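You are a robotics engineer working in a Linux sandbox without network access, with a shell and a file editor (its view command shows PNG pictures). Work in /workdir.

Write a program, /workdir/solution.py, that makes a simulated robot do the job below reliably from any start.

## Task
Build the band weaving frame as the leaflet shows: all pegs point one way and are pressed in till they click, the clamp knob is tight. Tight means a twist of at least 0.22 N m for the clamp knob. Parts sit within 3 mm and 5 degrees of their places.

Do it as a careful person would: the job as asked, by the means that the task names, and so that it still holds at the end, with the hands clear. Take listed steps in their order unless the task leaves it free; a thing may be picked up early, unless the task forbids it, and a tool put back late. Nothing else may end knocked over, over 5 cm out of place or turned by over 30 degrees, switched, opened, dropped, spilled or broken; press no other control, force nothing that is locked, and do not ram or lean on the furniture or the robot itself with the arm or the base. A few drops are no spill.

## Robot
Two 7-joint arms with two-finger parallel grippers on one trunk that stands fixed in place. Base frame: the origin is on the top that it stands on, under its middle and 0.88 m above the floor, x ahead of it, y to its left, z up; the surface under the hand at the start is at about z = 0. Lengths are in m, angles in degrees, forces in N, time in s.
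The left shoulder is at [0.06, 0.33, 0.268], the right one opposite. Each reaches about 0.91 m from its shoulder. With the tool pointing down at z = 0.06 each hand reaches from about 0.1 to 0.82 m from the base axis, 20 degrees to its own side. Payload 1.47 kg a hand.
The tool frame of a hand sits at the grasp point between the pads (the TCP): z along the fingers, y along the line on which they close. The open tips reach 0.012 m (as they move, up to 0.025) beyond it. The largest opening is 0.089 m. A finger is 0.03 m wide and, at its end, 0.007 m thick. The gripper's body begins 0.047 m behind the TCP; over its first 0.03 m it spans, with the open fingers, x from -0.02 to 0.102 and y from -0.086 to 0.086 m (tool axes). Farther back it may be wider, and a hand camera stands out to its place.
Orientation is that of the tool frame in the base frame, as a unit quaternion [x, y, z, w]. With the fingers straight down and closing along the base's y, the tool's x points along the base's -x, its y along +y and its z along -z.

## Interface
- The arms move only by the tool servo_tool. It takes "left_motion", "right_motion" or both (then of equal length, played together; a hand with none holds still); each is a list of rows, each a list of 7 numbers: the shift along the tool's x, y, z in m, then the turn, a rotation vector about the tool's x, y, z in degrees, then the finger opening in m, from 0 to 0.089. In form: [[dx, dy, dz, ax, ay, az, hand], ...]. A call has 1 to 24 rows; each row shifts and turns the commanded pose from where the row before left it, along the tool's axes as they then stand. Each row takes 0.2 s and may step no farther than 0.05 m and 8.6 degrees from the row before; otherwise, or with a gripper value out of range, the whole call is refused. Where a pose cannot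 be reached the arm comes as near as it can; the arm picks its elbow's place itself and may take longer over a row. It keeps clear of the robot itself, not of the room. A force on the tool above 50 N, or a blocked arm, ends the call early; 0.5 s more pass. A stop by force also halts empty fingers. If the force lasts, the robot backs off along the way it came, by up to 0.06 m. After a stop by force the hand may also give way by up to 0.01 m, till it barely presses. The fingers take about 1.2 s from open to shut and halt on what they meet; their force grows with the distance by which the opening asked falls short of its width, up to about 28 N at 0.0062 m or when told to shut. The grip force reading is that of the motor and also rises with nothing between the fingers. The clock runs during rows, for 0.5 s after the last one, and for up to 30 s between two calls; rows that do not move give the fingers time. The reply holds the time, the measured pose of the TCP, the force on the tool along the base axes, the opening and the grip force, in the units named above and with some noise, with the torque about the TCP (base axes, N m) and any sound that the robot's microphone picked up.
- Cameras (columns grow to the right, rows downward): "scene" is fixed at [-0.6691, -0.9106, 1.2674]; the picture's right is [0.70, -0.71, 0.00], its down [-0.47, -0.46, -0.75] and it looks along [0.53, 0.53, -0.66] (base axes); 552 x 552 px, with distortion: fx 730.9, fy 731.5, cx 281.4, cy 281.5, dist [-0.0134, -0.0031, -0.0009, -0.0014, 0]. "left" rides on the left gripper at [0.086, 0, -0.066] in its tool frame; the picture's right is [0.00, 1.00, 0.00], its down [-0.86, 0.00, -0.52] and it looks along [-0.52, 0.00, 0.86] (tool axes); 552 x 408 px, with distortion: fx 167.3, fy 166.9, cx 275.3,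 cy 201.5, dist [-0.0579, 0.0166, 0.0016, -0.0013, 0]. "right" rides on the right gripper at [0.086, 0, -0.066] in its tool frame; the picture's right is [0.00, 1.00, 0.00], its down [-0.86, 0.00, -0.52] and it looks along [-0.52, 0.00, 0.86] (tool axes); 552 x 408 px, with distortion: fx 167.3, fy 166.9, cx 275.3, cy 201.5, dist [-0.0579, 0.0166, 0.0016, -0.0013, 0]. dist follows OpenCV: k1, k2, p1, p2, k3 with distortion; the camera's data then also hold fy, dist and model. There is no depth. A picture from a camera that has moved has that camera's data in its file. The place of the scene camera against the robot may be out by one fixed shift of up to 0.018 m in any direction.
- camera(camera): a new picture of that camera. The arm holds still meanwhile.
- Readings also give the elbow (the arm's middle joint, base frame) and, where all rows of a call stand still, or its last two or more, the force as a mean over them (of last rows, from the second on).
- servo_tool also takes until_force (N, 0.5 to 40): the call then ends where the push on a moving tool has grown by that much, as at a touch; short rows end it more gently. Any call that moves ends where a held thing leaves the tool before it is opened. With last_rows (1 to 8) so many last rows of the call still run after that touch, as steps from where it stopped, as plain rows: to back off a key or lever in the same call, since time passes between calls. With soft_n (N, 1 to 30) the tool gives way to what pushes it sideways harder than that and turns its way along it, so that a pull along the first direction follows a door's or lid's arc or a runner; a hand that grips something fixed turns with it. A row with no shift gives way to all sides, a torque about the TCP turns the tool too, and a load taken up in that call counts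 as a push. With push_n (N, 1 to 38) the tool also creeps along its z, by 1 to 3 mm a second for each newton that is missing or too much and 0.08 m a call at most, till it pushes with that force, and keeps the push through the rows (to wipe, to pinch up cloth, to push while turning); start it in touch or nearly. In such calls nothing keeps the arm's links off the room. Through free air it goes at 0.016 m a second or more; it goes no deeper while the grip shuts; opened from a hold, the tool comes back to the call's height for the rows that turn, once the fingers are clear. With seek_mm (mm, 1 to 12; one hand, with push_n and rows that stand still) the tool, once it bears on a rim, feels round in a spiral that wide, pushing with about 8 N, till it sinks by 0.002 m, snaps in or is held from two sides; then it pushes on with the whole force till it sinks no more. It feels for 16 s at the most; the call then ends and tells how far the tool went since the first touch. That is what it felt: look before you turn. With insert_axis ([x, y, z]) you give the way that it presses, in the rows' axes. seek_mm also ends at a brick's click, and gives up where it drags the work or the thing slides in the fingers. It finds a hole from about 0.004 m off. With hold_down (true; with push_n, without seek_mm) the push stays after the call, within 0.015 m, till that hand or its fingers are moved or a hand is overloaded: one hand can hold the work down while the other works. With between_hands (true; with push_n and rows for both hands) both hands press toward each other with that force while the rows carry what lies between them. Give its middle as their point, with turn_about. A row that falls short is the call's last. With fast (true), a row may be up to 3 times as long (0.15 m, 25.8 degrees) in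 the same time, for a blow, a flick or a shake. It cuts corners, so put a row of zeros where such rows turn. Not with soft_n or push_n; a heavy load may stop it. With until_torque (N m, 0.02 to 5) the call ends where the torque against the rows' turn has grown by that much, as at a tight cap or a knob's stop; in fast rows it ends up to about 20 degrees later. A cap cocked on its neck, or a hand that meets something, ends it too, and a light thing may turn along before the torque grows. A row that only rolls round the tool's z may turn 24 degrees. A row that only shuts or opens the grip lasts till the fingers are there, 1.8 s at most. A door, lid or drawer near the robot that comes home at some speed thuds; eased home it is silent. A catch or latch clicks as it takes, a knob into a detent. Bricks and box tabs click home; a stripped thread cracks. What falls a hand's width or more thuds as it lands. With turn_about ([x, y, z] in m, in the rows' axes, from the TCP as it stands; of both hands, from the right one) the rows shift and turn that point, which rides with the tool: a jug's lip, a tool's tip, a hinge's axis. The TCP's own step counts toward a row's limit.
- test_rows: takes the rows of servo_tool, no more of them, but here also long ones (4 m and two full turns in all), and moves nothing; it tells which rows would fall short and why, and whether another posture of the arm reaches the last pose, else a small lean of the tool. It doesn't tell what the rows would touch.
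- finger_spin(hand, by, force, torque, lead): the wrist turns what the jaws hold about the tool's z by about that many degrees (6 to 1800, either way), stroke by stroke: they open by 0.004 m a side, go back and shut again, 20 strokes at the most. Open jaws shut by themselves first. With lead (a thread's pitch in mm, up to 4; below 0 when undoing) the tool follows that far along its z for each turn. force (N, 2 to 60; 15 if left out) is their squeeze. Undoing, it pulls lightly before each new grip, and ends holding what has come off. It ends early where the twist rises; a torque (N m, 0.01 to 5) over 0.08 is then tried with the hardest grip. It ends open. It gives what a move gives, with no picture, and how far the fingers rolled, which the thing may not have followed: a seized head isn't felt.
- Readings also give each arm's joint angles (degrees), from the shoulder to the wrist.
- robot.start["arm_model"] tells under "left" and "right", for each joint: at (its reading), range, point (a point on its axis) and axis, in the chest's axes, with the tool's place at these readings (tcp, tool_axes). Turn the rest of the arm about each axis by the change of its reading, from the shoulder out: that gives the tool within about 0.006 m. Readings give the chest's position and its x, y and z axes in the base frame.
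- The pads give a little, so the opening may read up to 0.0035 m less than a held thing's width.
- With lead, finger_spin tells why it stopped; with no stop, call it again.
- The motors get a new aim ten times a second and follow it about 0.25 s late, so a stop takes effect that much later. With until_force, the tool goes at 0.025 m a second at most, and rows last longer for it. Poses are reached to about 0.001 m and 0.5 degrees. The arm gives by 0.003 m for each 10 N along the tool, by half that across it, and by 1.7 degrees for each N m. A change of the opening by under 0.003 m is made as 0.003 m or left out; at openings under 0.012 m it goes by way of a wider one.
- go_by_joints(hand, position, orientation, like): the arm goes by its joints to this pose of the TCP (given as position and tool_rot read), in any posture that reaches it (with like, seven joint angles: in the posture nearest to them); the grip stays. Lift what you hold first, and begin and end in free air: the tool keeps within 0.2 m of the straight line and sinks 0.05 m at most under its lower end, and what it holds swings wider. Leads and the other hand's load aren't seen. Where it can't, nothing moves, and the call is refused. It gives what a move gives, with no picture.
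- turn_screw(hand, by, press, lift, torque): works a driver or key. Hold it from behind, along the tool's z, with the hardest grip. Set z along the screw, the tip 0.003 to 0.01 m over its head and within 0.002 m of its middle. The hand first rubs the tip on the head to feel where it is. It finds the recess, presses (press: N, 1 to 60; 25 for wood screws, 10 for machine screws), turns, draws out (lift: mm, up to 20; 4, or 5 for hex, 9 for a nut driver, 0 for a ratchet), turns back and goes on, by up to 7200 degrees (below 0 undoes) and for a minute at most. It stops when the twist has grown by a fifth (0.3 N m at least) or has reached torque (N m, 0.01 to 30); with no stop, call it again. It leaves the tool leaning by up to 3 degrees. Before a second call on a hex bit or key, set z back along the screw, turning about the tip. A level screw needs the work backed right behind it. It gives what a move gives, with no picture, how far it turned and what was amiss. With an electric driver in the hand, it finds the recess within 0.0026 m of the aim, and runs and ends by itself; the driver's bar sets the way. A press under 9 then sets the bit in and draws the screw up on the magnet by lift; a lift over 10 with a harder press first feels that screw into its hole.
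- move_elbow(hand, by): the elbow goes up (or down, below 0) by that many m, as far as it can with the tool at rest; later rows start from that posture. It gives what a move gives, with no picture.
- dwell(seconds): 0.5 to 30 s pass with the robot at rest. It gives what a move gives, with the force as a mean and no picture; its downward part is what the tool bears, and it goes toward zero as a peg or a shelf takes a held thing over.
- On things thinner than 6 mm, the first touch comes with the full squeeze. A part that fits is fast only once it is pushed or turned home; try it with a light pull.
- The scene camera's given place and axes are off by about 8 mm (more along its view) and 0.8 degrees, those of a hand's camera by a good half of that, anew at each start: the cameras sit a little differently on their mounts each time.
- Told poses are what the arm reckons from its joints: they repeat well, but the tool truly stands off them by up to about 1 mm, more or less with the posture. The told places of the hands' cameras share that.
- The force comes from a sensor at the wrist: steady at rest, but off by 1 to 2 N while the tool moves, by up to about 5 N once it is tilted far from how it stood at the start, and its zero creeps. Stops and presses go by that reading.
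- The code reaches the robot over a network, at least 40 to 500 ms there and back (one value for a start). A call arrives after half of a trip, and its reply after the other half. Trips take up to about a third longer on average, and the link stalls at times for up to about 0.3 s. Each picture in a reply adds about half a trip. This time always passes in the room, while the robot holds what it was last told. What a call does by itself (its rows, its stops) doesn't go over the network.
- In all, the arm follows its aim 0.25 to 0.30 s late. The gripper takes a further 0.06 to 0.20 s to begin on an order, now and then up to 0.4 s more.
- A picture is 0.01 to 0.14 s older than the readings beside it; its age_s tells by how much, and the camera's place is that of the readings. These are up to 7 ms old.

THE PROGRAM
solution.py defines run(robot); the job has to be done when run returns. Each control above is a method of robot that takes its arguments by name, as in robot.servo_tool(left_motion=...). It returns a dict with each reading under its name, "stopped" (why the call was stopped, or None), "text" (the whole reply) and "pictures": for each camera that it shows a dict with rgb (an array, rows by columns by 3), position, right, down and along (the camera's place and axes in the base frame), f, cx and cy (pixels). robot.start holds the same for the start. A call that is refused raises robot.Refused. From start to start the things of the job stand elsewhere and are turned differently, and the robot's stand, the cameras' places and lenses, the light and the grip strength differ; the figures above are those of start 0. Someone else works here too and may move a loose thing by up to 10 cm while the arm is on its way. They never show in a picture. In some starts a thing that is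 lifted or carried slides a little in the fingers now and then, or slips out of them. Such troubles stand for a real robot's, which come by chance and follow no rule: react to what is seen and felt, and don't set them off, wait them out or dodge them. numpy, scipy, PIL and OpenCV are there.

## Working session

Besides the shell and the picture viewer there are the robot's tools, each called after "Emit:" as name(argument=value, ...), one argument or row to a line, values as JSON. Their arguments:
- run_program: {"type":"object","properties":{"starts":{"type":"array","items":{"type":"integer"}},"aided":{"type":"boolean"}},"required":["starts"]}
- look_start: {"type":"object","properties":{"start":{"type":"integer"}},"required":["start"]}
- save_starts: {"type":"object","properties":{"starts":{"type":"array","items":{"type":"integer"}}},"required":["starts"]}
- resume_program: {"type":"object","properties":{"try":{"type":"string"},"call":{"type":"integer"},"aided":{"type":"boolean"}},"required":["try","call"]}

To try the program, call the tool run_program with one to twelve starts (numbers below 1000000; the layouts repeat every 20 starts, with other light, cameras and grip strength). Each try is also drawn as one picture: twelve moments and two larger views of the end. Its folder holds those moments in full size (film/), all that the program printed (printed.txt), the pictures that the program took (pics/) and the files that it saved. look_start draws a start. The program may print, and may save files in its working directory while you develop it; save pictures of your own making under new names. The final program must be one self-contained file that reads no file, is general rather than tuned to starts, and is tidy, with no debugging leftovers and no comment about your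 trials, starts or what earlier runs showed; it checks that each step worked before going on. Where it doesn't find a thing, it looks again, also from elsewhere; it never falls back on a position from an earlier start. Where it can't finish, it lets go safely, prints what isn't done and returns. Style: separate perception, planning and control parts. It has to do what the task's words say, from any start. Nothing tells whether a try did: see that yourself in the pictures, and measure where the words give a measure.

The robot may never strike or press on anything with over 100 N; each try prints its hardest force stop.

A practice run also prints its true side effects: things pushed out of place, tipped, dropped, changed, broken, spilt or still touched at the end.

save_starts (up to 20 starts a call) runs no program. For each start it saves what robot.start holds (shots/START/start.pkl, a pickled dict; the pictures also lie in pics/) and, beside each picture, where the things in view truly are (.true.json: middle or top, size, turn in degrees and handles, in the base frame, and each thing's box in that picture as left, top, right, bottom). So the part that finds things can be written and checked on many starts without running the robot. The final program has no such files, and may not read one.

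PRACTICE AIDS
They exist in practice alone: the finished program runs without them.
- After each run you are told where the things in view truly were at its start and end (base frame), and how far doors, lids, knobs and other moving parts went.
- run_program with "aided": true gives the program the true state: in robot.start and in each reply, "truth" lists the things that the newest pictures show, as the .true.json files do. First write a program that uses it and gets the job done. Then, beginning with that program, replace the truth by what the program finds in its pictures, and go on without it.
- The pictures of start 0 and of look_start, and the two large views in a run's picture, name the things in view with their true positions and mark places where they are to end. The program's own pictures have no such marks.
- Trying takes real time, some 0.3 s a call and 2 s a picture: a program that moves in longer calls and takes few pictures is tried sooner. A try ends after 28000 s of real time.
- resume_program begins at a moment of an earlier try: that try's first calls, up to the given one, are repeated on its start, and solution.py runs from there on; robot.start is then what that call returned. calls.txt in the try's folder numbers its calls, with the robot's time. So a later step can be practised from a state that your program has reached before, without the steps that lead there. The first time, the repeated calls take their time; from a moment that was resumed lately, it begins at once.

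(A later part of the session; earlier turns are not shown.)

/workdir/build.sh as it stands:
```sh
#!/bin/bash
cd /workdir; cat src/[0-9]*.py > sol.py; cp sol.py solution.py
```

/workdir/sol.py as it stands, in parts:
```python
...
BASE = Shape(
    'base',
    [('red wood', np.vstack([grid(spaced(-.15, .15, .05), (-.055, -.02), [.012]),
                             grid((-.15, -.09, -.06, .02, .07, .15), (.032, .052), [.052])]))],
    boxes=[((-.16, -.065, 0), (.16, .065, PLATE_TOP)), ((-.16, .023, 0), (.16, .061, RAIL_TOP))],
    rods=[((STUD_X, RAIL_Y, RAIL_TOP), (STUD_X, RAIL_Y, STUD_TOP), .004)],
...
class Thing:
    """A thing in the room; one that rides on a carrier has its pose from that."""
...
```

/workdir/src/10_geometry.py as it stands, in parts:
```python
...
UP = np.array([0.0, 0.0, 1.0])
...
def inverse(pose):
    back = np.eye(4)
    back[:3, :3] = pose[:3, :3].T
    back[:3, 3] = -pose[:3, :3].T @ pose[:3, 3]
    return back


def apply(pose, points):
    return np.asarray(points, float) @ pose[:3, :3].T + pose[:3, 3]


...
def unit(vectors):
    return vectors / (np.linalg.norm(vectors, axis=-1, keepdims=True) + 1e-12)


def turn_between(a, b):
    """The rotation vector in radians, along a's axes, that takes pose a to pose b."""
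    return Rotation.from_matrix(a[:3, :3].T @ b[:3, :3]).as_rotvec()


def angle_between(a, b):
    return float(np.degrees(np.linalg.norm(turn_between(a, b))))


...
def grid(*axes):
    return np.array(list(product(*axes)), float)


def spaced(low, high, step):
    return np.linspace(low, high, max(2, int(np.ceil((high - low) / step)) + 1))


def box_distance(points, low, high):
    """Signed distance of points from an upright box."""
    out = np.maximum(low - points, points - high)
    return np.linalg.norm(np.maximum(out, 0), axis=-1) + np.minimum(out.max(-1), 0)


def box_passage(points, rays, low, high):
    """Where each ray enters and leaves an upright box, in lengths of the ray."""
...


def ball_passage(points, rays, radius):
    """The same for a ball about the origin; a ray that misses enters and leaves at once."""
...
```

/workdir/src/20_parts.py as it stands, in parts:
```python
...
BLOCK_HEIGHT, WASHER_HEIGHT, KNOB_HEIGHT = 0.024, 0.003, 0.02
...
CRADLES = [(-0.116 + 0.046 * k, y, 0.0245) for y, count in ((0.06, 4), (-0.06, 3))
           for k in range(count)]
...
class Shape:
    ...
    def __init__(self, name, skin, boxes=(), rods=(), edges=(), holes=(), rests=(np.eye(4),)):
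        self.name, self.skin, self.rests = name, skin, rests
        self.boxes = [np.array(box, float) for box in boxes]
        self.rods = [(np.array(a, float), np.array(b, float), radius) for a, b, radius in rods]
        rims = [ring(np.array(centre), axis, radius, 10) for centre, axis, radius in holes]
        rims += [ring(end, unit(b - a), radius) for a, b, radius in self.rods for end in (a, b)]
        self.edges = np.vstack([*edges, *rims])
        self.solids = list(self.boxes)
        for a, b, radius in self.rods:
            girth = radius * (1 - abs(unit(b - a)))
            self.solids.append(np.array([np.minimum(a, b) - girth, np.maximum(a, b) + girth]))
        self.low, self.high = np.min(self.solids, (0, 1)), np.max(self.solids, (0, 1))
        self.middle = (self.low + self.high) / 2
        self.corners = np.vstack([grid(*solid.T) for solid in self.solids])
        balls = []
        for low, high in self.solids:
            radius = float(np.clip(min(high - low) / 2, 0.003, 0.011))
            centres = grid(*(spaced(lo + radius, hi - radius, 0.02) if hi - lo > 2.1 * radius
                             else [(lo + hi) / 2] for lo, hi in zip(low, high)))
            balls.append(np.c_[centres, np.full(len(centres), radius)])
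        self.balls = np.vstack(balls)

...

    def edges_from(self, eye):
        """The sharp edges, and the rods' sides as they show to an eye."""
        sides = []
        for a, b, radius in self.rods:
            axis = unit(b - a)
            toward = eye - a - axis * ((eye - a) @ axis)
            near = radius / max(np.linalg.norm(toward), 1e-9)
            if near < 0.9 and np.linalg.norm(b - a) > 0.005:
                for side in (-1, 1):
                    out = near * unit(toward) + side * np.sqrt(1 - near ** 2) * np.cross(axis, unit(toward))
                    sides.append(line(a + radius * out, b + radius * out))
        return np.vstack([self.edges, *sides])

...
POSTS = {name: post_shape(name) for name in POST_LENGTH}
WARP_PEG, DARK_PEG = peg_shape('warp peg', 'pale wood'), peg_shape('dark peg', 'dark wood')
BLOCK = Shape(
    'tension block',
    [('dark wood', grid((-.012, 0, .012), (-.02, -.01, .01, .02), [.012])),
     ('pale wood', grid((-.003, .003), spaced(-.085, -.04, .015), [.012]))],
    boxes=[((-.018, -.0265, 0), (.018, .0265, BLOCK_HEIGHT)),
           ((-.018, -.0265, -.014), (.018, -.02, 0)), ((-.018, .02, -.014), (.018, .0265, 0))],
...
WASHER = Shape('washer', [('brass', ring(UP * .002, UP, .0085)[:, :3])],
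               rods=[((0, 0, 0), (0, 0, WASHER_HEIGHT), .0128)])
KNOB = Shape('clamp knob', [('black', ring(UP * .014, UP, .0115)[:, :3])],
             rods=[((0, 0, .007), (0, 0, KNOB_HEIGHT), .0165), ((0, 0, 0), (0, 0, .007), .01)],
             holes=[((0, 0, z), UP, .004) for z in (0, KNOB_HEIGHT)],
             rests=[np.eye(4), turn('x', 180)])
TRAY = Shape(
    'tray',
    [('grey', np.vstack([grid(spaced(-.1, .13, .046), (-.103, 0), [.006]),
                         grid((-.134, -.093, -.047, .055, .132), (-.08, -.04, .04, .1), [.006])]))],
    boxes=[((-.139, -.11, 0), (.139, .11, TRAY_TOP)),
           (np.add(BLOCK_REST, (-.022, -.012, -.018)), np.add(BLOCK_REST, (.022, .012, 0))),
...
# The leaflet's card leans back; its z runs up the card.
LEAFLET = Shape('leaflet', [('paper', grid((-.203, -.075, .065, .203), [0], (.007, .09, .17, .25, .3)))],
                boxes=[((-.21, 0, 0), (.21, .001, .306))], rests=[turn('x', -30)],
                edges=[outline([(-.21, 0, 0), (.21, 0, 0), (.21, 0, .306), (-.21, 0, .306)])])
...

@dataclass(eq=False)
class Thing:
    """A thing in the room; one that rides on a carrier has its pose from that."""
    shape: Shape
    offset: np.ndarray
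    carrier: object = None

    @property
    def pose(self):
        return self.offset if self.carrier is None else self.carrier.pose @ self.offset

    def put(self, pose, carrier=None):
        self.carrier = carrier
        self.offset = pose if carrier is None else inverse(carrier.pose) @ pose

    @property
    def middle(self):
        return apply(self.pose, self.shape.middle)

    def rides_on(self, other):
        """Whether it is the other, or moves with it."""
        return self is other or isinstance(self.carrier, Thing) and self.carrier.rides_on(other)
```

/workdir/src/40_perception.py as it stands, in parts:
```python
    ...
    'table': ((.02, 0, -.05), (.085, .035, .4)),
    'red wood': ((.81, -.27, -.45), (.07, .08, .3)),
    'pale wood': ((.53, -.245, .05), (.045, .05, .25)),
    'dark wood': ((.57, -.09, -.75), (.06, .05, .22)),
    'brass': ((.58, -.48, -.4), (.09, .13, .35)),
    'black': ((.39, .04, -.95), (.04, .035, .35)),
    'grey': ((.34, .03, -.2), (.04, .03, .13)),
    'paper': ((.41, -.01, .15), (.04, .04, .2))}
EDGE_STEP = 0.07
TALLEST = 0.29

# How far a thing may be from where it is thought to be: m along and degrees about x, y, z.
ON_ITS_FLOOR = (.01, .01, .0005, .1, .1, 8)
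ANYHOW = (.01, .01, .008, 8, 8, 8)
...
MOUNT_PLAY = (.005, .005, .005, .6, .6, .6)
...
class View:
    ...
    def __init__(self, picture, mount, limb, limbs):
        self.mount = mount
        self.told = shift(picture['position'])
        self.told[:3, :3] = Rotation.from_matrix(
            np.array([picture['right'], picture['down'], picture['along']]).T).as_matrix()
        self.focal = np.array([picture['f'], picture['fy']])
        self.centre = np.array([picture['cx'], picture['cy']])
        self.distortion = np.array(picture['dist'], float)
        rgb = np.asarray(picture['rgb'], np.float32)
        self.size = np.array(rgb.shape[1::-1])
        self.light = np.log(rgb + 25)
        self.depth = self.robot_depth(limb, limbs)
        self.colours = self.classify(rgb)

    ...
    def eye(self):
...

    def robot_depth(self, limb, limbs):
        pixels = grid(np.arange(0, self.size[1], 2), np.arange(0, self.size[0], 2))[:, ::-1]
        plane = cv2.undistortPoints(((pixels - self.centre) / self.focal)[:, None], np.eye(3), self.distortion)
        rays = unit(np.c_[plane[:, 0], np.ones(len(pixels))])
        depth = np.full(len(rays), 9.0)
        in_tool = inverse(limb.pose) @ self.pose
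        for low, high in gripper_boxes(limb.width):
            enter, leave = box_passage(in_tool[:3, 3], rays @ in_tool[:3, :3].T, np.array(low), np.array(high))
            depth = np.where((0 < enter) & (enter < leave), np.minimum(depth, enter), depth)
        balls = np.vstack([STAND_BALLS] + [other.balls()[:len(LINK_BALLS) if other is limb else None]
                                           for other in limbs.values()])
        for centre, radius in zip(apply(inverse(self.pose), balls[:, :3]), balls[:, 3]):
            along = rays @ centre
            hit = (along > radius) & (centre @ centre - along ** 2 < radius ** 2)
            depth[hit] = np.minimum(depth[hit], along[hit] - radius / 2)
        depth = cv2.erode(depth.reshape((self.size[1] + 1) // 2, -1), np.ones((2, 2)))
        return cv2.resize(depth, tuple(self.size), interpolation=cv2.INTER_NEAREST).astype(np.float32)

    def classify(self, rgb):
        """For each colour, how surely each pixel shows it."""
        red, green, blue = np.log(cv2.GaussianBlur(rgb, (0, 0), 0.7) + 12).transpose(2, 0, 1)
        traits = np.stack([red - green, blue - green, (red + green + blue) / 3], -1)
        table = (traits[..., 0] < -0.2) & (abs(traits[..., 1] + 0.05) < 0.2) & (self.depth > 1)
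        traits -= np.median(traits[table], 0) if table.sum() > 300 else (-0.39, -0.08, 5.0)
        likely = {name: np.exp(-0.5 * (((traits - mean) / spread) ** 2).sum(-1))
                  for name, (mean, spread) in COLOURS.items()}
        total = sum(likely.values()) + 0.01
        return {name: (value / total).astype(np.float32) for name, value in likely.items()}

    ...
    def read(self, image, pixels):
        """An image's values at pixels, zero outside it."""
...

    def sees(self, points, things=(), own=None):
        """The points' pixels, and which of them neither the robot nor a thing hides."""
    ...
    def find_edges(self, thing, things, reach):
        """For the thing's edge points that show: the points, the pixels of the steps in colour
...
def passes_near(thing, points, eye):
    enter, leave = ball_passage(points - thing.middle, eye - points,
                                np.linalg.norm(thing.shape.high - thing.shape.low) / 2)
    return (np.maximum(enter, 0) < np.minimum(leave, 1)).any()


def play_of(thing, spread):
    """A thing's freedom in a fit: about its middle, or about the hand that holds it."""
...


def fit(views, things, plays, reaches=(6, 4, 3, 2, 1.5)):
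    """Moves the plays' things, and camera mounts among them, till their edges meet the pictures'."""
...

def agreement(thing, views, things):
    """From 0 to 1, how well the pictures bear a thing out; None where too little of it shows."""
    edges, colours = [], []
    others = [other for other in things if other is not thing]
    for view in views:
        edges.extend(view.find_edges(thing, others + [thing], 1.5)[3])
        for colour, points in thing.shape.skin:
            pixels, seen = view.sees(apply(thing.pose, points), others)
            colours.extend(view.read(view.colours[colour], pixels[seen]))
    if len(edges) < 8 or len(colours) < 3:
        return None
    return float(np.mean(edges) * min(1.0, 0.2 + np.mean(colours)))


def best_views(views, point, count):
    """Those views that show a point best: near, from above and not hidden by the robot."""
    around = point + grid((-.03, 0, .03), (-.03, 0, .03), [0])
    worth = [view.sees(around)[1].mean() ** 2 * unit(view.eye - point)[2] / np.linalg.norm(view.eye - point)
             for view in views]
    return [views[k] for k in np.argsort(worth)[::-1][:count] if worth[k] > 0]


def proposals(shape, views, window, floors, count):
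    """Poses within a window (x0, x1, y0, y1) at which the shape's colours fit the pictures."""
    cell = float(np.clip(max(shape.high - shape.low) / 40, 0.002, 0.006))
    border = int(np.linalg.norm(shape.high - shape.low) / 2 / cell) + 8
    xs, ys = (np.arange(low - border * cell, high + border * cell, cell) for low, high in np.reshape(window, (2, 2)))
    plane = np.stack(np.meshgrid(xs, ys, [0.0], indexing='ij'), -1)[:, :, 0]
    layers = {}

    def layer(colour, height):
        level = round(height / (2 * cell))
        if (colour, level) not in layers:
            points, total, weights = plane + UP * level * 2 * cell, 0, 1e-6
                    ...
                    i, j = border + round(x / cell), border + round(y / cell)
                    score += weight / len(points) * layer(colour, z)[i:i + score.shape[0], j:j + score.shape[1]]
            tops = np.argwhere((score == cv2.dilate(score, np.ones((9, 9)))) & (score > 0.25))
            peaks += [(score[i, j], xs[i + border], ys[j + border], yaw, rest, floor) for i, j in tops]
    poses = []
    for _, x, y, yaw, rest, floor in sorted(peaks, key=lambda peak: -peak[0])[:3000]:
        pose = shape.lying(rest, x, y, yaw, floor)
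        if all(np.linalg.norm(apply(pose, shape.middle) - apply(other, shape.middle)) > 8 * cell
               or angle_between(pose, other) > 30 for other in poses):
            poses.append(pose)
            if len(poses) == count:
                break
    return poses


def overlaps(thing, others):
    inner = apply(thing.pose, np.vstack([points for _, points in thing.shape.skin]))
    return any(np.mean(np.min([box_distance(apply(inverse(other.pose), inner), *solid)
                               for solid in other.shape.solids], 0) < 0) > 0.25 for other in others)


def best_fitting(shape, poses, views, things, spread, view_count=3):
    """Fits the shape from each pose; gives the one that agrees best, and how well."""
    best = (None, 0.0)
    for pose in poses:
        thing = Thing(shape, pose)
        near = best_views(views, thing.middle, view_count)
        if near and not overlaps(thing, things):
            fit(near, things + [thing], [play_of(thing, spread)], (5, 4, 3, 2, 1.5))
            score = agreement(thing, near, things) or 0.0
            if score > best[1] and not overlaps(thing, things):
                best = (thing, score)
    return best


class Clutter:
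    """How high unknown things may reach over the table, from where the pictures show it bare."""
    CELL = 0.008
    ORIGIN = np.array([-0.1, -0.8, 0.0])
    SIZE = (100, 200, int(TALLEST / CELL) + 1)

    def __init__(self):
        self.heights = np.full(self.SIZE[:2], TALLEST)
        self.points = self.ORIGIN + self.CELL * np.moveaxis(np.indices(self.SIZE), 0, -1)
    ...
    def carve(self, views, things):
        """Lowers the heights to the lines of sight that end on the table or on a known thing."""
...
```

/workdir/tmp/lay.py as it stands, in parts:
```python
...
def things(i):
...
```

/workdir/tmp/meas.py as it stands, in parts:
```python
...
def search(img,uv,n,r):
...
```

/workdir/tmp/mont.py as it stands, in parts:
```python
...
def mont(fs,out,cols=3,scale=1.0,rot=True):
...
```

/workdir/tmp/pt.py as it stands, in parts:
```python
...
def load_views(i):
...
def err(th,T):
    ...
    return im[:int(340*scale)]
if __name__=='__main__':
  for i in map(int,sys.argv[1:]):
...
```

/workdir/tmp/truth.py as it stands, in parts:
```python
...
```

View /workdir/tmp/a.png

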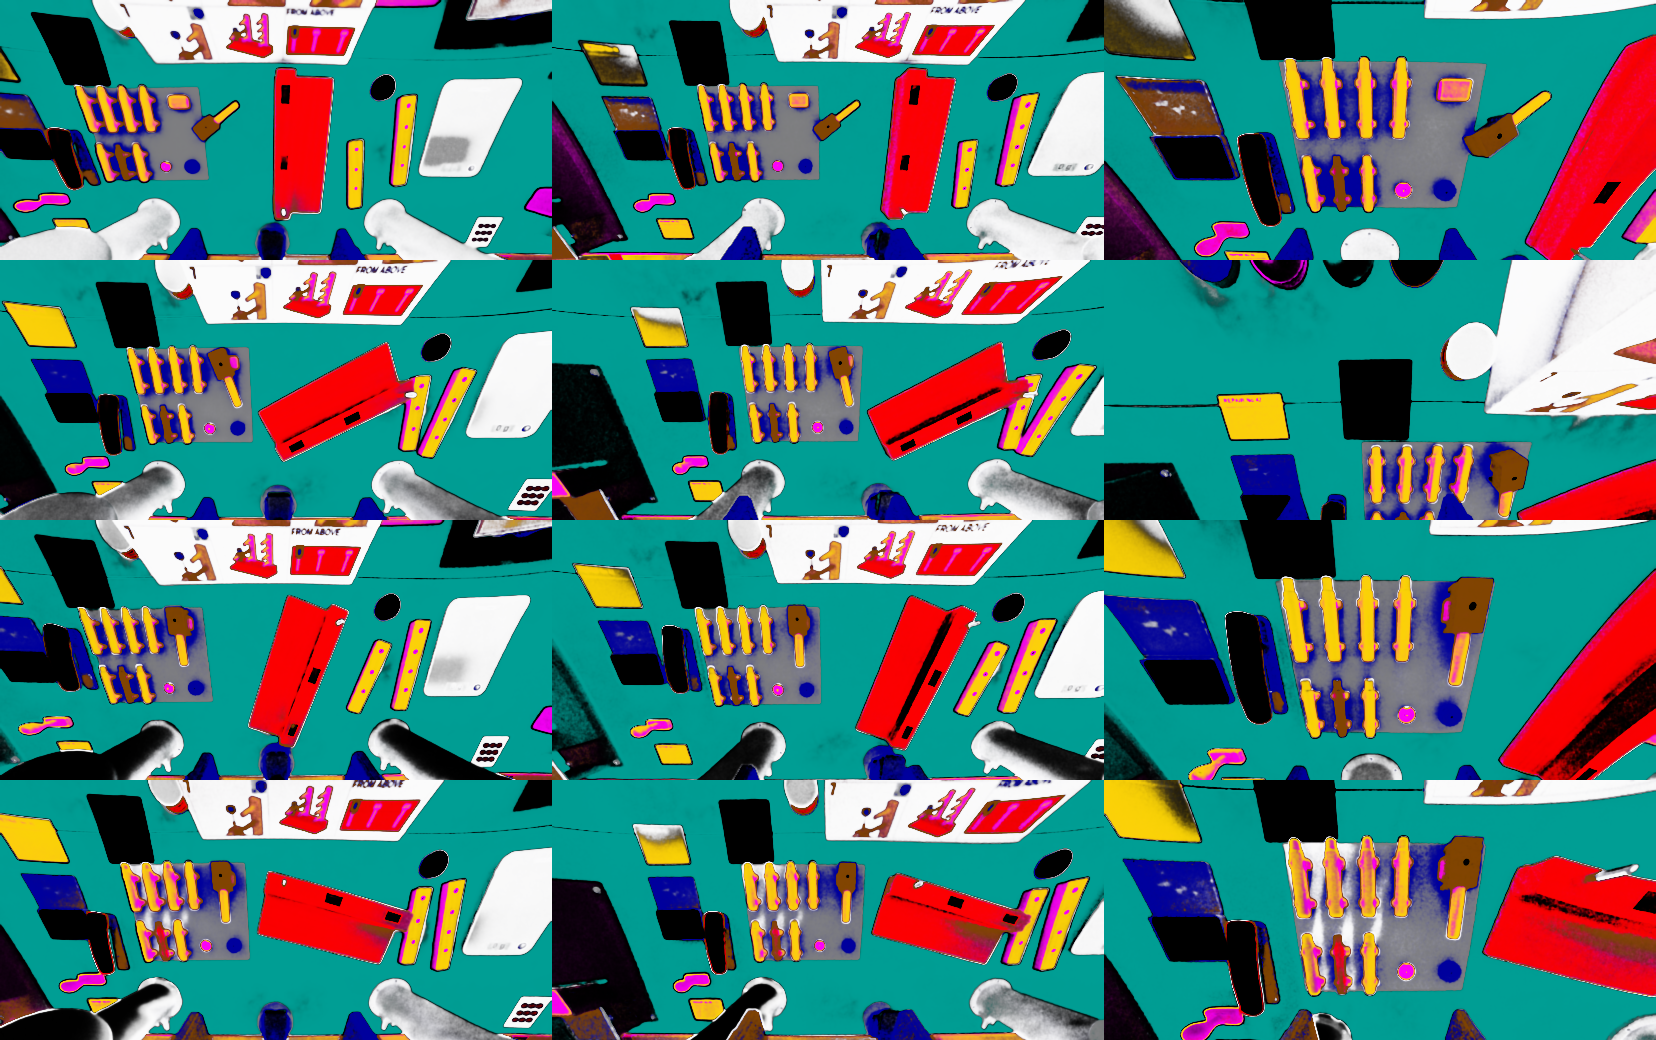

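```bash
cd /workdir && python3 - <<'E'
s=open('src/40_perception.py').read()
s=s.replace("""        total = sum(likely.values()) + 0.01
        return {name: (value / total).astype(np.float32) for name, value in likely.items()}""","""        rivals = 0.25 * sum(likely.values()) + 0.005
        return {name: (value / (0.75 * value + rivals)).astype(np.float32) for name, value in likely.items()}""")
s=s.replace("'red wood': ((.81, -.27, -.45), (.07, .08, .3))","'red wood': ((.81, -.27, -.5), (.08, .08, .38))")
s=s.replace("'pale wood': ((.53, -.245, .05), (.045, .05, .25))","'pale wood': ((.54, -.26, 0), (.05, .055, .3))")
s=s.replace("'dark wood': ((.57, -.09, -.75), (.06, .05, .22))","'dark wood': ((.58, -.1, -.8), (.07, .055, .28))")
open('src/40_perception.py','w').write(s)
E
./build.sh; cd tmp; python3 - <<'E'
from pt import *
V,M,T=load_views(17);S=[v for v in V if v.tag in('survey','start')];W=(0.1,0.45,-0.6,0.65)
for p in proposals(BASE,S,W,[0],4):
    th=Thing(BASE,p);print(err(th,T));near=best_views(S,th.middle,1);print(S.index(near[0]))
    fit(near,[th],[play_of(th,ON_ITS_FLOOR)]);print('   ',err(th,T),agreement(th,near,[]))
E
```

```text
[6. 2. 0.] [0. 0. 0.]
1
    [-3.8 -1.8 -0.1] [-0.   0.  -1.3] 0.8083333333333333
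[18. -4.  0.] [  0.   0. 180.]
1
    [17.7 -4.4 -0. ] [  -0.     0.  -179.4] 0.19271765198818472
[84.  2.  0.] [0. 0. 0.]
1
    [84.  -3.  -0.1] [ 0.   0.  -0.9] 0.5347574768644391
[-54.  14.   0.] [  0.   0. 180.]
2
    [-52.    9.3  -0. ] [  0.    0.  179.3] 0.2892677078585653
```

```bash
cd /workdir && python3 - <<'E'
s=open('src/40_perception.py').read()
a=s.index('def best_views');b=s.index('def proposals')
s=s[:a]+'''def best_views(views, thing, count):
    """Those views that show a thing best: whole, near and from above."""
    inner = apply(thing.pose, thing.shape.inner)
    worth = [view.sees(inner)[1].mean() ** 3 * unit(view.eye - thing.middle)[2] / np.linalg.norm(view.eye - thing.middle)
             for view in views]
    return [views[k] for k in np.argsort(worth)[::-1][:count] if worth[k] > 0]


'''+s[b:]
s=s.replace("best_views(views, thing.middle, view_count)","best_views(views, thing, view_count)")
s=s.replace("    inner = apply(thing.pose, np.vstack([points for _, points in thing.shape.skin]))\n","    inner = apply(thing.pose, thing.shape.inner)\n")
s=s.replace("[play_of(thing, spread)], (5, 4, 3, 2, 1.5))","[play_of(thing, spread)], (9, 7, 5, 4, 3, 2, 1.5)[0 if shape.size > 0.25 else 2:])")
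s=s.replace("""    enter, leave = ball_passage(points - thing.middle, eye - points,
                                np.linalg.norm(thing.shape.high - thing.shape.low) / 2)""","""    enter, leave = ball_passage(points - thing.middle, eye - points, thing.shape.size / 2)""")
s=s.replace("np.clip(max(shape.high - shape.low) / 40, 0.002, 0.006)","np.clip(shape.size / 45, 0.002, 0.006)").replace("int(np.linalg.norm(shape.high - shape.low) / 2 / cell) + 8","int(shape.size / 2 / cell) + 8")
open('src/40_perception.py','w').write(s)
s=open('src/20_parts.py').read()
s=s.replace("        self.middle = (self.low + self.high) / 2\n","        self.middle, self.size = (self.low + self.high) / 2, np.linalg.norm(self.high - self.low)\n        self.inner = np.vstack([points for _, points in skin])\n")
s=s.replace("(-.08, -.04, .04, .1), [.006])]))],","(-.08, -.04, .04, .1), [.006])])),\n     ('pale wood', np.array([(x, y + dy, .018) for x, y, _ in CRADLES for dy in (-.026, .02)]))],")
open('src/20_parts.py','w').write(s)
E
./build.sh; cd tmp; python3 pt.py 17 0 1 7 9
```

```text
== start 17 views 4.5
base 0.87 [1.5 8.4 0. ] [ 0.   0.  -0.7] 0.3
cal [0.99, 1.0, 0.99, 1.0, 0.96, 0.99, 0.96, 0.96] [ 0.6  0.8 -0.6] [ 0.3 -0.  -0.6] 0.3
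    [ 2.8  5.4 -4.2] [-4.6 -2.8  3.8]
    [ 2.9  4.5 -7.2] [-4.9 10.4  1.4]
leaflet 3 0.5 [0.45, 0.068, 0.133] yaw 90.4 0.8 0.1
tray 4 0.76 [-0.4 -1.1  0.1] [ 0.  -0.  -0.2] 0.3 0.2
tall post 10 0.97 [1.2 0.6 0.1] [  0.6  -0.  180. ] 0.5 0.3
short post 10 0.96 [ 1.5  1.1 -0.1] [  -0.1    0.  -180. ] 0.6 0.2
tension block 6 0.92 [1.3 0.3 1.5] [ 8.4 -2.2 -1.3] 4.4 0.4
clamp knob 6 0.56 [  3.  196.7  -0.2] [-3.1 -1.1 90.1] 1.5 0.3
washer 6 0.86 [-90.8 351.5  -5.6] [ 1.7  2.3 90. ] 0.6 0.2
dark peg 6 0.99 [ 0.3 -0.5  0.1] [ 1.1  1.7 -0.3] 1.3 0.3
warp peg 6 0.98 [ 0.3 -1.1  0.3] [-1. -0.  0.] 1.2 0.4
== start 0 views 4.2
base 0.97 [-1.6 -8.4  0.1] [ 0.  -0.  -0.2] 0.3
cal [0.67, 0.98, 0.99, 0.94, 0.98, 0.96, 0.99, 0.99] [-0.4 -0.1 -0.6] [0.1 0.  0. ] 0.3
    [4.1 5.1 0.4] [10.4  3.7  0.4]
    [-6.9  1.5  0.6] [ 6.5 -1.9 -4. ]
leaflet 3 0.94 [0.51, -0.057, 0.133] yaw -90.3 0.8 0.1
tray 4 0.82 [ 0.8 -0.7 -0. ] [-0.  -0.  -0.3] 0.4 0.3
tall post 10 0.99 [ 0.  -0.4 -0.1] [ 0.   0.1 -0. ] 0.5 0.2
short post 10 1.0 [-0.9  0.6  0.1] [-180.    -0.     0.5] 0.6 0.2
tension block 6 0.98 [-0.2  0.4 -0.7] [10.  -2.6  0.5] 4.8 0.4
clamp knob 6 0.53 [ 10.4 195.9   0.9] [-4.3  1.7 89.8] 1.5 0.3
washer 6 0.91 [-85.4 357.5  -9.7] [ 2.1  2.7 89.9] 0.5 0.2
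dark peg 6 0.97 [-0.1  0.4 -0.1] [ 1.  -0.1  0.4] 1.3 0.4
warp peg 6 0.95 [3.  0.2 4.3] [ 2.7  0.1 -0.1] 1.3 0.4
== start 1 views 4.2
base 0.98 [0.5 1.9 0.3] [ 0.  -0.   0.3] 0.3
cal [0.99, 0.99, 0.98, 0.99, 0.97, 0.99, 0.97, 0.99] [-0.2  0.2  0.2] [ 0.3 -0.1  0.3] 0.3
    [-0.3  1.8 -6.2] [ 7.5  1.6 -4.4]
    [ 0.6 -0.2  3.2] [ 4.2 -6.6 -6.1]
leaflet 3 0.48 [0.508, 0.1, 0.133] yaw 86.8 0.9 0.1
tray 4 0.67 [-0.6 -0.7  0. ] [-0.   0.   0.4] 0.4 0.3
tall post 10 1.0 [ 0.9 -0.4  0.2] [-0.  -0.5 -0. ] 0.5 0.4
short post 10 1.0 [ 0.9 -0.4  0.9] [-0.  -0.3  0. ] 0.6 0.2
tension block 6 0.85 [-0.5  0.8 -1.4] [ 0.5  1.2 -0.6] 4.9 0.8
clamp knob 6 0.52 [  2.  194.1  -1.9] [-1.8 -2.6 88.8] 1.8 0.3
washer 6 0.79 [-78.4 353.2  -4.5] [ 3.7  0.4 89.2] 0.5 0.1
dark peg 6 0.99 [ 0.8 -2.8  2.9] [0.5 3.9 0.4] 1.1 0.3
warp peg 6 0.97 [-0.9 -2.1  1.9] [ 1.3 -0.   0.3] 1.1 0.4
== start 7 views 3.9
base 0.98 [-0.1  0.9 -0.3] [ 0.  -0.  -0.1] 0.3
cal [1.0, 1.0, 1.0, 0.99, 0.99, 0.99, 1.0, 0.99] [ 0.1  0.7 -0.3] [ 0.2 -0.  -0.2] 0.3
    [-1.1 -2.7  6.4] [ 2.7  0.2 -0.8]
    [-6.9  3.2 -4.5] [ 1.7 14.1  4.6]
leaflet 3 0.4 [0.503, 0.036, 0.133] yaw 82.9 1.0 0.1
tray 4 0.84 [ 0.5  0.4 -0. ] [0.  0.  0.1] 0.4 0.3
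tall post 10 0.99 [ 0.8  0.7 -0. ] [-0.  -0.3 -0. ] 0.6 0.3
short post 10 0.98 [0.9 0.2 0.2] [   0.1   -0.  -180. ] 0.6 0.2
tension block 6 0.9 [ 1.1  0.5 -0.3] [0.1 1.  0.3] 4.4 0.3
clamp knob 6 0.52 [100.1 450.   -5.7] [125.5 125.6  14. ] 1.2 0.3
washer 6 0.93 [-92.6 322.7  -3.4] [-1.9  3.5 89.9] 0.4 0.1
dark peg 6 0.99 [-1.   0.9 -0.8] [ 2.   1.6 -0.3] 0.8 0.2
warp peg 6 0.99 [ 0.6  1.1 -0.2] [-0.3 -0.1  0.3] 0.9 0.3
== start 9 views 3.2
base 0.96 [ 6.2  2.2 -0.2] [ 0.   0.  -0.3] 0.4
cal [0.97, 0.9, 0.99, 0.99, 1.0, 0.95, 1.0, 0.97] [ 0.2 -0.2 -0.4] [ 0.   0.1 -0.6] 0.4
    [-0.7  3.4 -2.1] [-5.8 -0.3  2.9]
    [0.5 3.5 1.4] [-5.5 -1.1  5.2]
leaflet 3 0.96 [0.51, -0.06, 0.133] yaw -90.3 0.7 0.1
tray 4 0.62 [-1.2 -1.4 -0.3] [-0.   0.  -0.7] 0.3 0.2
tall post 10 0.99 [ 0.4 -0.2 -0. ] [  0.  -0. 180.] 0.5 0.2
short post 10 0.99 [ 0.5  0.9 -0.1] [-0. -0.  0.] 0.6 0.2
tension block 6 0.97 [-0.4  0.8  2. ] [-0.2  0.4 -0.2] 4.5 0.3
clamp knob 6 0.58 [ 16.1 197.1   0.5] [ 0.2 -4.6 90.3] 1.5 0.3
washer 6 0.91 [-90.7 321.9  -0.6] [-2.   0.8 89.9] 0.6 0.1
dark peg 6 0.91 [-2.1  2.4 -4.5] [-1.3  0.1  0.1] 1.0 0.3
warp peg 6 0.98 [-0.7 -0.   1.9] [ 5.1 -0.1 -1.5] 1.1 0.4
```

```bash
cd /workdir && python3 - <<'E'
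s=open('src/40_perception.py').read()
s=s.replace("'black': ((.39, .04, -.95), (.04, .035, .35))","'black': ((.39, .04, -1.1), (.045, .04, .28))").replace("'grey': ((.34, .03, -.2), (.04, .03, .13))","'grey': ((.35, .03, -.25), (.045, .035, .17))")
a=s.index('def agreement');b=s.index('def best_views')
s=s[:a]+'''@dataclass
class Evidence:
    """How many of a thing's edge points were looked for and found, and how its colours agree."""
    sought: int = 0
    found: int = 0
    colour: float = 0.0

    @property
    def agreement(self):
        return self.found / max(self.sought, 8) * min(1.0, 0.2 + self.colour)

    @property
    def weight(self):
        return (3 * self.found - 2 * self.sought) * self.colour


def evidence(thing, views, things):
    edges, colours = [], []
    others = [other for other in things if other is not thing]
    for view in views:
        edges.extend(view.find_edges(thing, others + [thing], 1.5)[3])
        for colour, points in thing.shape.skin:
            pixels, seen = view.sees(apply(thing.pose, points), others)
            colours.extend(view.read(view.colours[colour], pixels[seen]))
    return Evidence(len(edges), int(np.sum(edges)), float(np.mean(colours)) if colours else 0.0)


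'''+s[b:]
a=s.index('def best_fitting');b=s.index('class Clutter')
s=s[:a]+'''def best_fitting(shape, poses, views, things, spread, view_count=3):
    """Fits the shape from each pose; gives the thing that the pictures bear out best, if any."""
    best, most = None, 0.0
    for pose in poses:
        thing = Thing(shape, pose)
        near = best_views(views, thing, view_count)
        if near and not overlaps(thing, things):
            fit(near, things + [thing], [play_of(thing, spread)], (9, 7, 5, 4, 3, 2, 1.5)[0 if shape.size > 0.25 else 2:])
            seen = evidence(thing, near, things)
            if seen.agreement > SURE and seen.weight > most and not overlaps(thing, things):
                best, most = thing, seen.weight
    return best


'''+s[b:]
s=s.replace("EDGE_STEP = 0.07\n","EDGE_STEP = 0.07\nSURE = 0.55\n")
open('src/40_perception.py','w').write(s)
s=open('src/20_parts.py').read()
s=s.replace("grid((-.203, -.075, .065, .203), [0], (.007, .09, .17, .25, .3))","grid(spaced(-.203, .203, .068), [0], (.007, .04, .09, .13, .17, .25))")
s=s.replace("WASHER_HEIGHT), .0128)])","WASHER_HEIGHT), .0128)], holes=[((0, 0, WASHER_HEIGHT), UP, .0045)])")
open('src/20_parts.py','w').write(s)
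s=open('tmp/pt.py').read()
a=s.index("if __name__")
s=s[:a]+'''def sc(th,V,things): return round(evidence(th,best_views(V,th,3),things).agreement,2)
def perceive(i,say=print):
    V,M,T=load_views(i)
    S=[v for v in V if v.tag in('survey','start')];W=(0.1,0.45,-0.6,0.65);things=[]
    base=best_fitting(BASE,proposals(BASE,S,W,[0],4),S,[],ON_ITS_FLOOR,1);things.append(base)
    C=[v for v in V if v.tag=='cal']
    fit(C,things,[play_of(base,(.01,.01,.001,.2,.2,3))]+[(m,None,MOUNT_PLAY) for m in M.values()],(12,9,7,5,4,3,2,1.5,1.5))
    for shape,win,floors,spread,n in [(LEAFLET,(0.35,0.7,-0.4,0.4),[0],ON_ITS_FLOOR,8),(TRAY,W,[0],ON_ITS_FLOOR,4),(POSTS['tall post'],W,[0],ON_ITS_FLOOR,10),(POSTS['short post'],W,[0],ON_ITS_FLOOR,10),(BLOCK,W,[0,.01],ANYHOW,6),(KNOB,W,[0.004],ANYHOW,6),(WASHER,W,[0.012],ANYHOW,6),(DARK_PEG,W,[0.012],ANYHOW,6)]:
        th=best_fitting(shape,proposals(shape,V,win,floors,n),V,things,spread)
        if th: things.append(th)
        else: say('missing',shape.name)
    fit([v for v in V if v.tag!='start'],things,[play_of(t,(.003,.003,.001,.3,.3,2)) for t in things if t.shape is not LEAFLET]+[(m,None,MOUNT_PLAY) for m in M.values()],(3,2,1.5))
    for th in things: say('  ',th.shape.name,sc(th,V,things),err(th,T))
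    for m in M.values(): say('   ',m.offset[:3,3]*1e3,turn_between(np.eye(4),m.offset)*1e3)
    return V,M,T,things
if __name__=='__main__':
  ims=[]
  for i in map(int,sys.argv[1:]):
    print('==',i);V,M,T,things=perceive(i)
    t0=time.time();cl=Clutter();cl.carve(V,things);print('carve',round(time.time()-t0,1))
    im=cv2.applyColorMap(np.clip(cl.heights/0.15*255,0,255).astype(np.uint8),cv2.COLORMAP_TURBO)[::-1,::-1];ims.append(cv2.resize(im,None,fx=4,fy=4,interpolation=0))
  mont(ims,'/workdir/tmp/a.png',2,rot=False)
'''
open('tmp/pt.py','w').write(s)
E
./build.sh; cd tmp; python3 pt.py 17 1 7 9
```

```text
== 17
missing leaflet
   base 0.98 [ 0.8  0.6 -0.6] [ 0.6  0.1 -0.3]
   tray 0.9 [ 0.2 -0.8  0.6] [-0.   0.   0.1]
   tall post 0.98 [ 1.2  0.6 -0.8] [ 0.1 -0.  -0.1]
   short post 0.96 [1.  0.7 0.2] [ 0.2 -0.4 -0.2]
   tension block 0.98 [1.  0.6 1.2] [ 9. -2. -1.]
   clamp knob 1.0 [0.6 0.3 2.5] [ 1.6  1.1 87.7]
   washer 0.99 [1.3 0.6 4.1] [ 2.5 -2.3 84.9]
   dark peg 0.98 [ 0.1 -0.5  1.3] [ 1.   2.6 -0.8]
    [ 3.3  5.5 -4.1] [-3.9 -2.5 -2.1]
    [ 3.9  4.6 -6.9] [-3.9  8.6 -5.5]
carve 1.6
== 1
   base 0.98 [-0.1  0.3  0.1] [ 0.4 -0.2 -0. ]
   leaflet 0.64 [0.512, 0.118, 0.133] yaw -89.6
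   tray 0.81 [-0.3  0.4  0.4] [-0.1  0.1 -0.2]
   tall post 1.0 [ 1.2 -0.5  0.1] [ 0.  -0.3 -0.2]
   short post 1.0 [ 0.9 -0.2  0.5] [ 0.   0.  -0.1]
   tension block 0.87 [-0.2  1.6  0.8] [ 0.5  1.2 -0.8]
   clamp knob 0.99 [-0.5  0.7  1.8] [ 0.2 -1.1 89. ]
   washer 0.67 [-81.5 313.5 -12.1] [ 0.7  1.8 89. ]
   dark peg 1.0 [ 0.7 -0.8  3.1] [ 0.6  4.7 -0.1]
    [ 0.2  1.5 -6. ] [ 6.9 -2.2  0.5]
    [ 0.9 -0.1  3.5] [ 5.3 -9.6 -1.2]
carve 1.5
== 7
missing leaflet
   base 0.99 [ 0.1  0.9 -0.7] [ 0.4  0.  -0.5]
   tray 0.92 [ 0.7 -0.1 -0.6] [-0.   0.1 -0.1]
   tall post 0.99 [0.8 0.9 1.2] [-0.1  0.  -0.1]
   short post 0.99 [-0.1  0.5  0.8] [ 0.1  0.3 -0.1]
   tension block 0.97 [ 0.8  0.8 -0. ] [ 0.3  1.  -0.1]
   clamp knob 1.0 [0.3 1.  0.1] [ 0.8  0.5 90.1]
   washer 0.7 [-91.  321.4  -3.9] [-2.3  4.1 89.8]
   dark peg 0.99 [-0.4  0.9 -0.8] [ 2.   1.6 -0.8]
    [-2.  -2.7  7. ] [4.  2.7 4.9]
    [-6.7  3.  -4.2] [ 2.1 11.   9.7]
carve 1.0
== 9
missing leaflet
   base 0.98 [-0.1 -0.1 -0.6] [ 0.1  0.  -0.3]
   tray 0.84 [-1.2 -0.3 -0.3] [ 0.1 -0.  -0.1]
   tall post 1.0 [ 0.4 -0.6 -0. ] [ 0.  -0.3 -0.3]
   short post 0.99 [-0.2  0.4  0.2] [ 0.1 -0.4 -0.1]
   tension block 0.98 [-0.3  0.4  0.9] [-0.1  0.5  0.3]
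   clamp knob 0.9 [-1.2  0.2  0.7] [-11.9  -0.3  89.2]
   washer 0.75 [-85.4 360.5  -9. ] [ 1.9  0.2 90. ]
   dark peg 0.94 [-1.9  1.8 -3.8] [-1.3  0.1  0.3]
    [-1.8  4.3 -1.4] [-1.8  5.  -0.2]
    [-0.3  3.5  1.8] [-5.8  4.4  1.8]
carve 1.7
```

View /workdir/tmp/a.png

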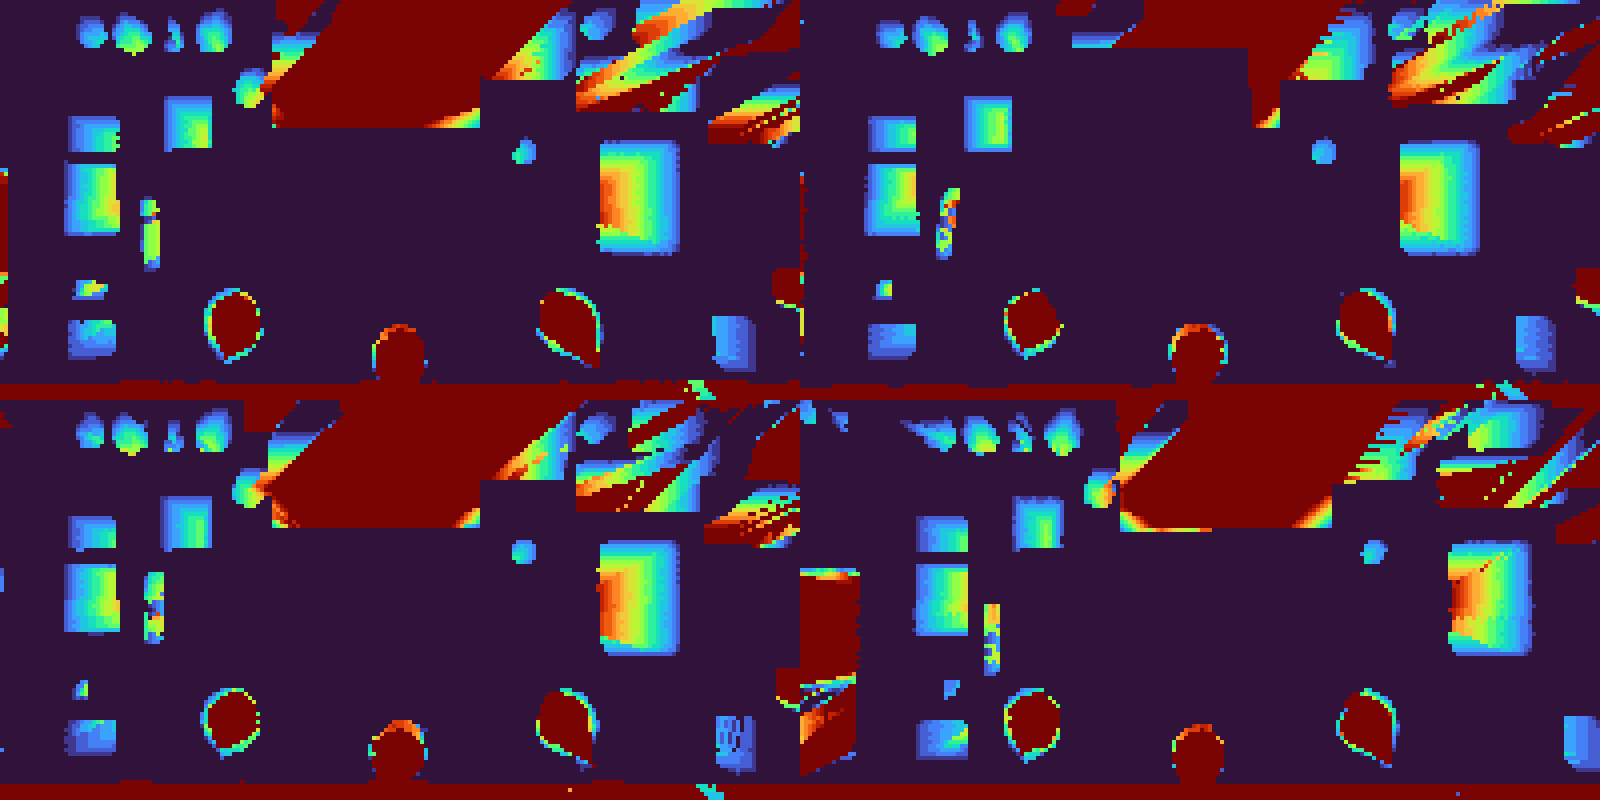

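```bash
cd /workdir && python3 - <<'E'
s=open('src/40_perception.py').read()
a=s.index('class Clutter')
s=s[:a]+'''def search(shape, views, things, window, floors=(0.0,), spread=ON_ITS_FLOOR, view_count=3):
    """A thing of that shape within the window (x0, x1, y0, y1), other than the known things."""
    poses = proposals(shape, views, things, window, floors, 6 + 2 * len(shape.rests))
    return best_fitting(shape, poses, views, things, spread, view_count)


class Clutter:
    """How high unknown things reach over the table, from where the pictures show it bare.

    Near the robot, and where the arms stood, nothing is taken to be higher than TALLEST.
    Farther out, what is unseen or tall may go on up to the ceiling.
    """
    CELL = 0.008
    ORIGIN = np.array([-0.1, -0.88, 0.0])
    SIZE = (105, 221, int(TALLEST / CELL) + 9)

    def __init__(self, limbs):
        self.points = self.ORIGIN + self.CELL * np.moveaxis(np.indices(self.SIZE), 0, -1)
        x, y = self.points[:, :, 0, 0], self.points[:, :, 0, 1]
        self.near = (x < 0.36) | ((abs(y) < 0.46) & (x < 0.66))
        for limb in limbs.values():
            self.near |= np.hypot(x - limb.pose[0, 3], y - limb.pose[1, 3]) < 0.19
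        self.heights = np.full(self.SIZE[:2], TALLEST)
        self.distance = None

    def carve(self, views, things):
        """Takes the heights anew: no higher than the lines of sight allow and the outlines need."""
        self.heights = np.full(self.SIZE[:2], TALLEST)
        floors = [self.sight_floors(view, things) for view in views]
        for view, floor in zip(views, floors):
            doubtful = self.points[..., 2] < self.heights[..., None]
            points = self.points[doubtful]
            pixels, seen = view.sees(points)
            free = np.zeros(self.SIZE, bool)
            free[doubtful] = seen & (points[:, 2] >= ndimage.map_coordinates(
                floor, [pixels[:, 1], pixels[:, 0]], order=0, cval=9))
            self.heights = np.minimum(self.heights, np.where(free, self.points[..., 2], TALLEST).min(-1))
        self.heights[self.heights <= self.CELL] = 0
        for thing in things:
            self.heights[self.footprint(thing)] = 0
        roof = cv2.dilate(self.heights, np.ones((3, 3)))
        blobs, count = ndimage.label(roof)
        needed = np.zeros(count + 1)
        for view, floor in zip(views, floors):
            rays = view.rays[(floor[::2, ::2] > 1) & (view.depth[::2, ::2] > 1)] @ view.pose[:3, :3].T
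            rays, levels = rays[rays[:, 2] < -0.35], self.points[0, 0, :, 2]
            along = view.eye[:2] + (rays[:, :2] / rays[:, 2:])[:, None] * (levels - view.eye[2])[:, None]
            i, j = np.clip(np.round((along - self.ORIGIN[:2]) / self.CELL), 0, np.subtract(self.SIZE[:2], 1)
                           ).astype(int).transpose(2, 0, 1)
            inside = levels < roof[i, j]
            first = inside.argmax(1)
            met = blobs[i, j][np.arange(len(rays)), first] * inside.any(1)
            for blob in np.unique(met):
                needed[blob] = max(needed[blob], np.percentile(levels[first[met == blob]], 97))
        self.heights = np.where(self.heights < TALLEST, np.minimum(self.heights, needed[blobs] + 0.018), TALLEST)
        self.distance = None

    @staticmethod
    def sight_floors(view, things):
        """For each pixel, the height down to which its line of sight is known to be free."""
        bare = cv2.morphologyEx((view.colours['table'] > 0.3).astype(np.uint8), cv2.MORPH_CLOSE, np.ones((3, 3)))
        floors = np.where(cv2.erode(bare, np.ones((2, 2))) > 0, 0, 9).astype(np.float32)
        rays = view.rays.reshape(-1, 3) @ view.pose[:3, :3].T
        for thing in things:
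            back, met = inverse(thing.pose), np.full(len(rays), np.inf)
            for low, high in thing.shape.solids[:3]:
                enter, leave = box_passage(apply(back, view.eye), rays @ back[:3, :3].T, low - 0.003, high + 0.003)
                met = np.where((0 < enter) & (enter < leave), np.minimum(met, enter), met)
            height = np.where(np.isfinite(met), view.eye[2] + rays[:, 2] * np.minimum(met, 9), 9)
            floors = np.minimum(floors, cv2.resize(height.reshape(view.rays.shape[:2]).clip(0, 9), tuple(view.size),
                                                   interpolation=cv2.INTER_NEAREST).astype(np.float32))
        return floors

    def footprint(self, thing):
        """The cells under and right beside a thing."""
        cells = np.round((apply(thing.pose, thing.shape.corners) - self.ORIGIN) / self.CELL).astype(np.int32)
        cover = np.zeros(self.SIZE[:2], np.uint8)
        cv2.fillConvexPoly(cover, cv2.convexHull(cells[:, [1, 0]].copy()), 1)
        return cv2.dilate(cover, np.ones((3, 3))) > 0

    def gap(self, points):
        """The distance of points from the clutter, below zero inside it."""
        if self.distance is None:
            heights = np.where(~self.near & (self.heights > 0.1), np.inf, self.heights)
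            solid = self.points[..., 2] < heights[..., None]
            self.distance = self.CELL * np.where(solid, 0.5 - ndimage.distance_transform_edt(solid),
                                                 ndimage.distance_transform_edt(~solid) - 0.5)
        cells = np.moveaxis((points - self.ORIGIN) / self.CELL, -1, 0)
        return ndimage.map_coordinates(self.distance, cells, order=1, mode='nearest')
'''
s=s.replace("""        self.depth = self.robot_depth(limb, limbs)
""","""        pixels = np.moveaxis(np.indices(rgb[::2, ::2, 0].shape)[::-1], 0, -1) * 2.0
        plane = cv2.undistortPoints(((pixels - self.centre) / self.focal).reshape(-1, 1, 2), np.eye(3), self.distortion)
        self.rays = unit(np.dstack([plane.reshape(pixels.shape), np.ones(pixels.shape[:2])])).astype(np.float32)
        self.depth = self.robot_depth(limb, limbs)
""")
a=s.index("        pixels = grid(np.arange(0, self.size[1], 2)");b=s.index("        in_tool = inverse(limb.pose)")
s=s[:a]+"        rays, depth = self.rays, np.full(self.rays.shape[:2], 9.0)\n"+s[b:]
s=s.replace("depth = cv2.erode(depth.reshape((self.size[1] + 1) // 2, -1), np.ones((2, 2)))\n        return cv2.resize(depth,","depth = cv2.erode(depth, np.ones((2, 2)))\n        return cv2.resize(depth,")
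s=s.replace("def proposals(shape, views, window, floors, count):\n    \"\"\"Poses within a window (x0, x1, y0, y1) at which the shape's colours fit the pictures.\"\"\"","def proposals(shape, views, things, window, floors, count):\n    \"\"\"Poses within a window, clear of the things, at which the shape's colours fit the pictures.\"\"\"")
s=s.replace("""               or angle_between(pose, other) > 30 for other in poses):
""","""               or angle_between(pose, other) > 30 for other in poses) and not overlaps(Thing(shape, pose), things):
""")
s=s.replace("        if near and not overlaps(thing, things):\n            fit(","        if near:\n            fit(")
s=s.replace("SURE = 0.55","SURE = 0.68")
s=s.replace("""    inner = apply(thing.pose, thing.shape.inner)
    return any(np.mean(np.min([box_distance(apply(inverse(other.pose), inner), *solid)
                               for solid in other.shape.solids], 0) < 0) > 0.25 for other in others)""","""    \"\"\"Whether much of a thing would lie within one of the others.\"\"\"
    inner = apply(thing.pose, thing.shape.inner)
    return any(np.mean(other.shape.distance(apply(inverse(other.pose), inner)) < 0) > 0.25 for other in others
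               if np.linalg.norm(other.middle - thing.middle) < (other.shape.size + thing.shape.size) / 2)""")
open('src/40_perception.py','w').write(s)
s=open('src/20_parts.py').read()
s=s.replace("grid(spaced(-.203, .203, .068), [0], (.007, .04, .09, .13, .17, .25))","np.vstack([grid(spaced(-.2, .2, .04), [0], [.007]),\n                                                  grid((-.205, .205), [0], spaced(.02, .17, .03))])")
s=s.replace("    def edges_from(self, eye):","    def distance(self, points):\n        return np.min([box_distance(points, *solid) for solid in self.solids], 0)\n\n    def edges_from(self, eye):")
open('src/20_parts.py','w').write(s)
s=open('tmp/pt.py').read()
s=s.replace("best_fitting(BASE,proposals(BASE,S,W,[0],4),S,[],ON_ITS_FLOOR,1)","search(BASE,S,[],W,view_count=1)").replace("best_fitting(shape,proposals(shape,V,win,floors,n),V,things,spread)","search(shape,V,things,win,floors,spread)")
s=s.replace("cl=Clutter()","cl=Clutter({})").replace("for th in things: say(","for th in things[1:2]+things[-2:-1]: say(").replace("    for m in M.values(): say('   ',m.offset[:3,3]*1e3,turn_between(np.eye(4),m.offset)*1e3)\n","")
open('tmp/pt.py','w').write(s)
E
./build.sh; cd tmp; python3 pt.py 17 1 7 9
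```

```text
== 17
missing leaflet
   tray 0.9 [ 0.2 -0.8  0.6] [-0.   0.   0.1]
   washer 0.99 [1.3 0.6 4.1] [ 2.5 -2.3 84.9]
carve 4.0
== 1
missing washer
   leaflet 0.96 [0.512, 0.05, 0.133] yaw -89.5
   clamp knob 0.99 [-0.5  0.7  1.8] [ 0.2 -1.1 89. ]
carve 3.7
== 7
   leaflet 0.96 [0.511, 0.042, 0.133] yaw -89.7
   washer 0.7 [-91.  321.4  -3.9] [-2.3  4.1 89.8]
carve 4.0
== 9
   leaflet 0.85 [0.509, -0.056, 0.133] yaw -90.6
   washer 0.75 [-85.4 360.5  -9. ] [ 1.9  0.2 90. ]
carve 4.9
```

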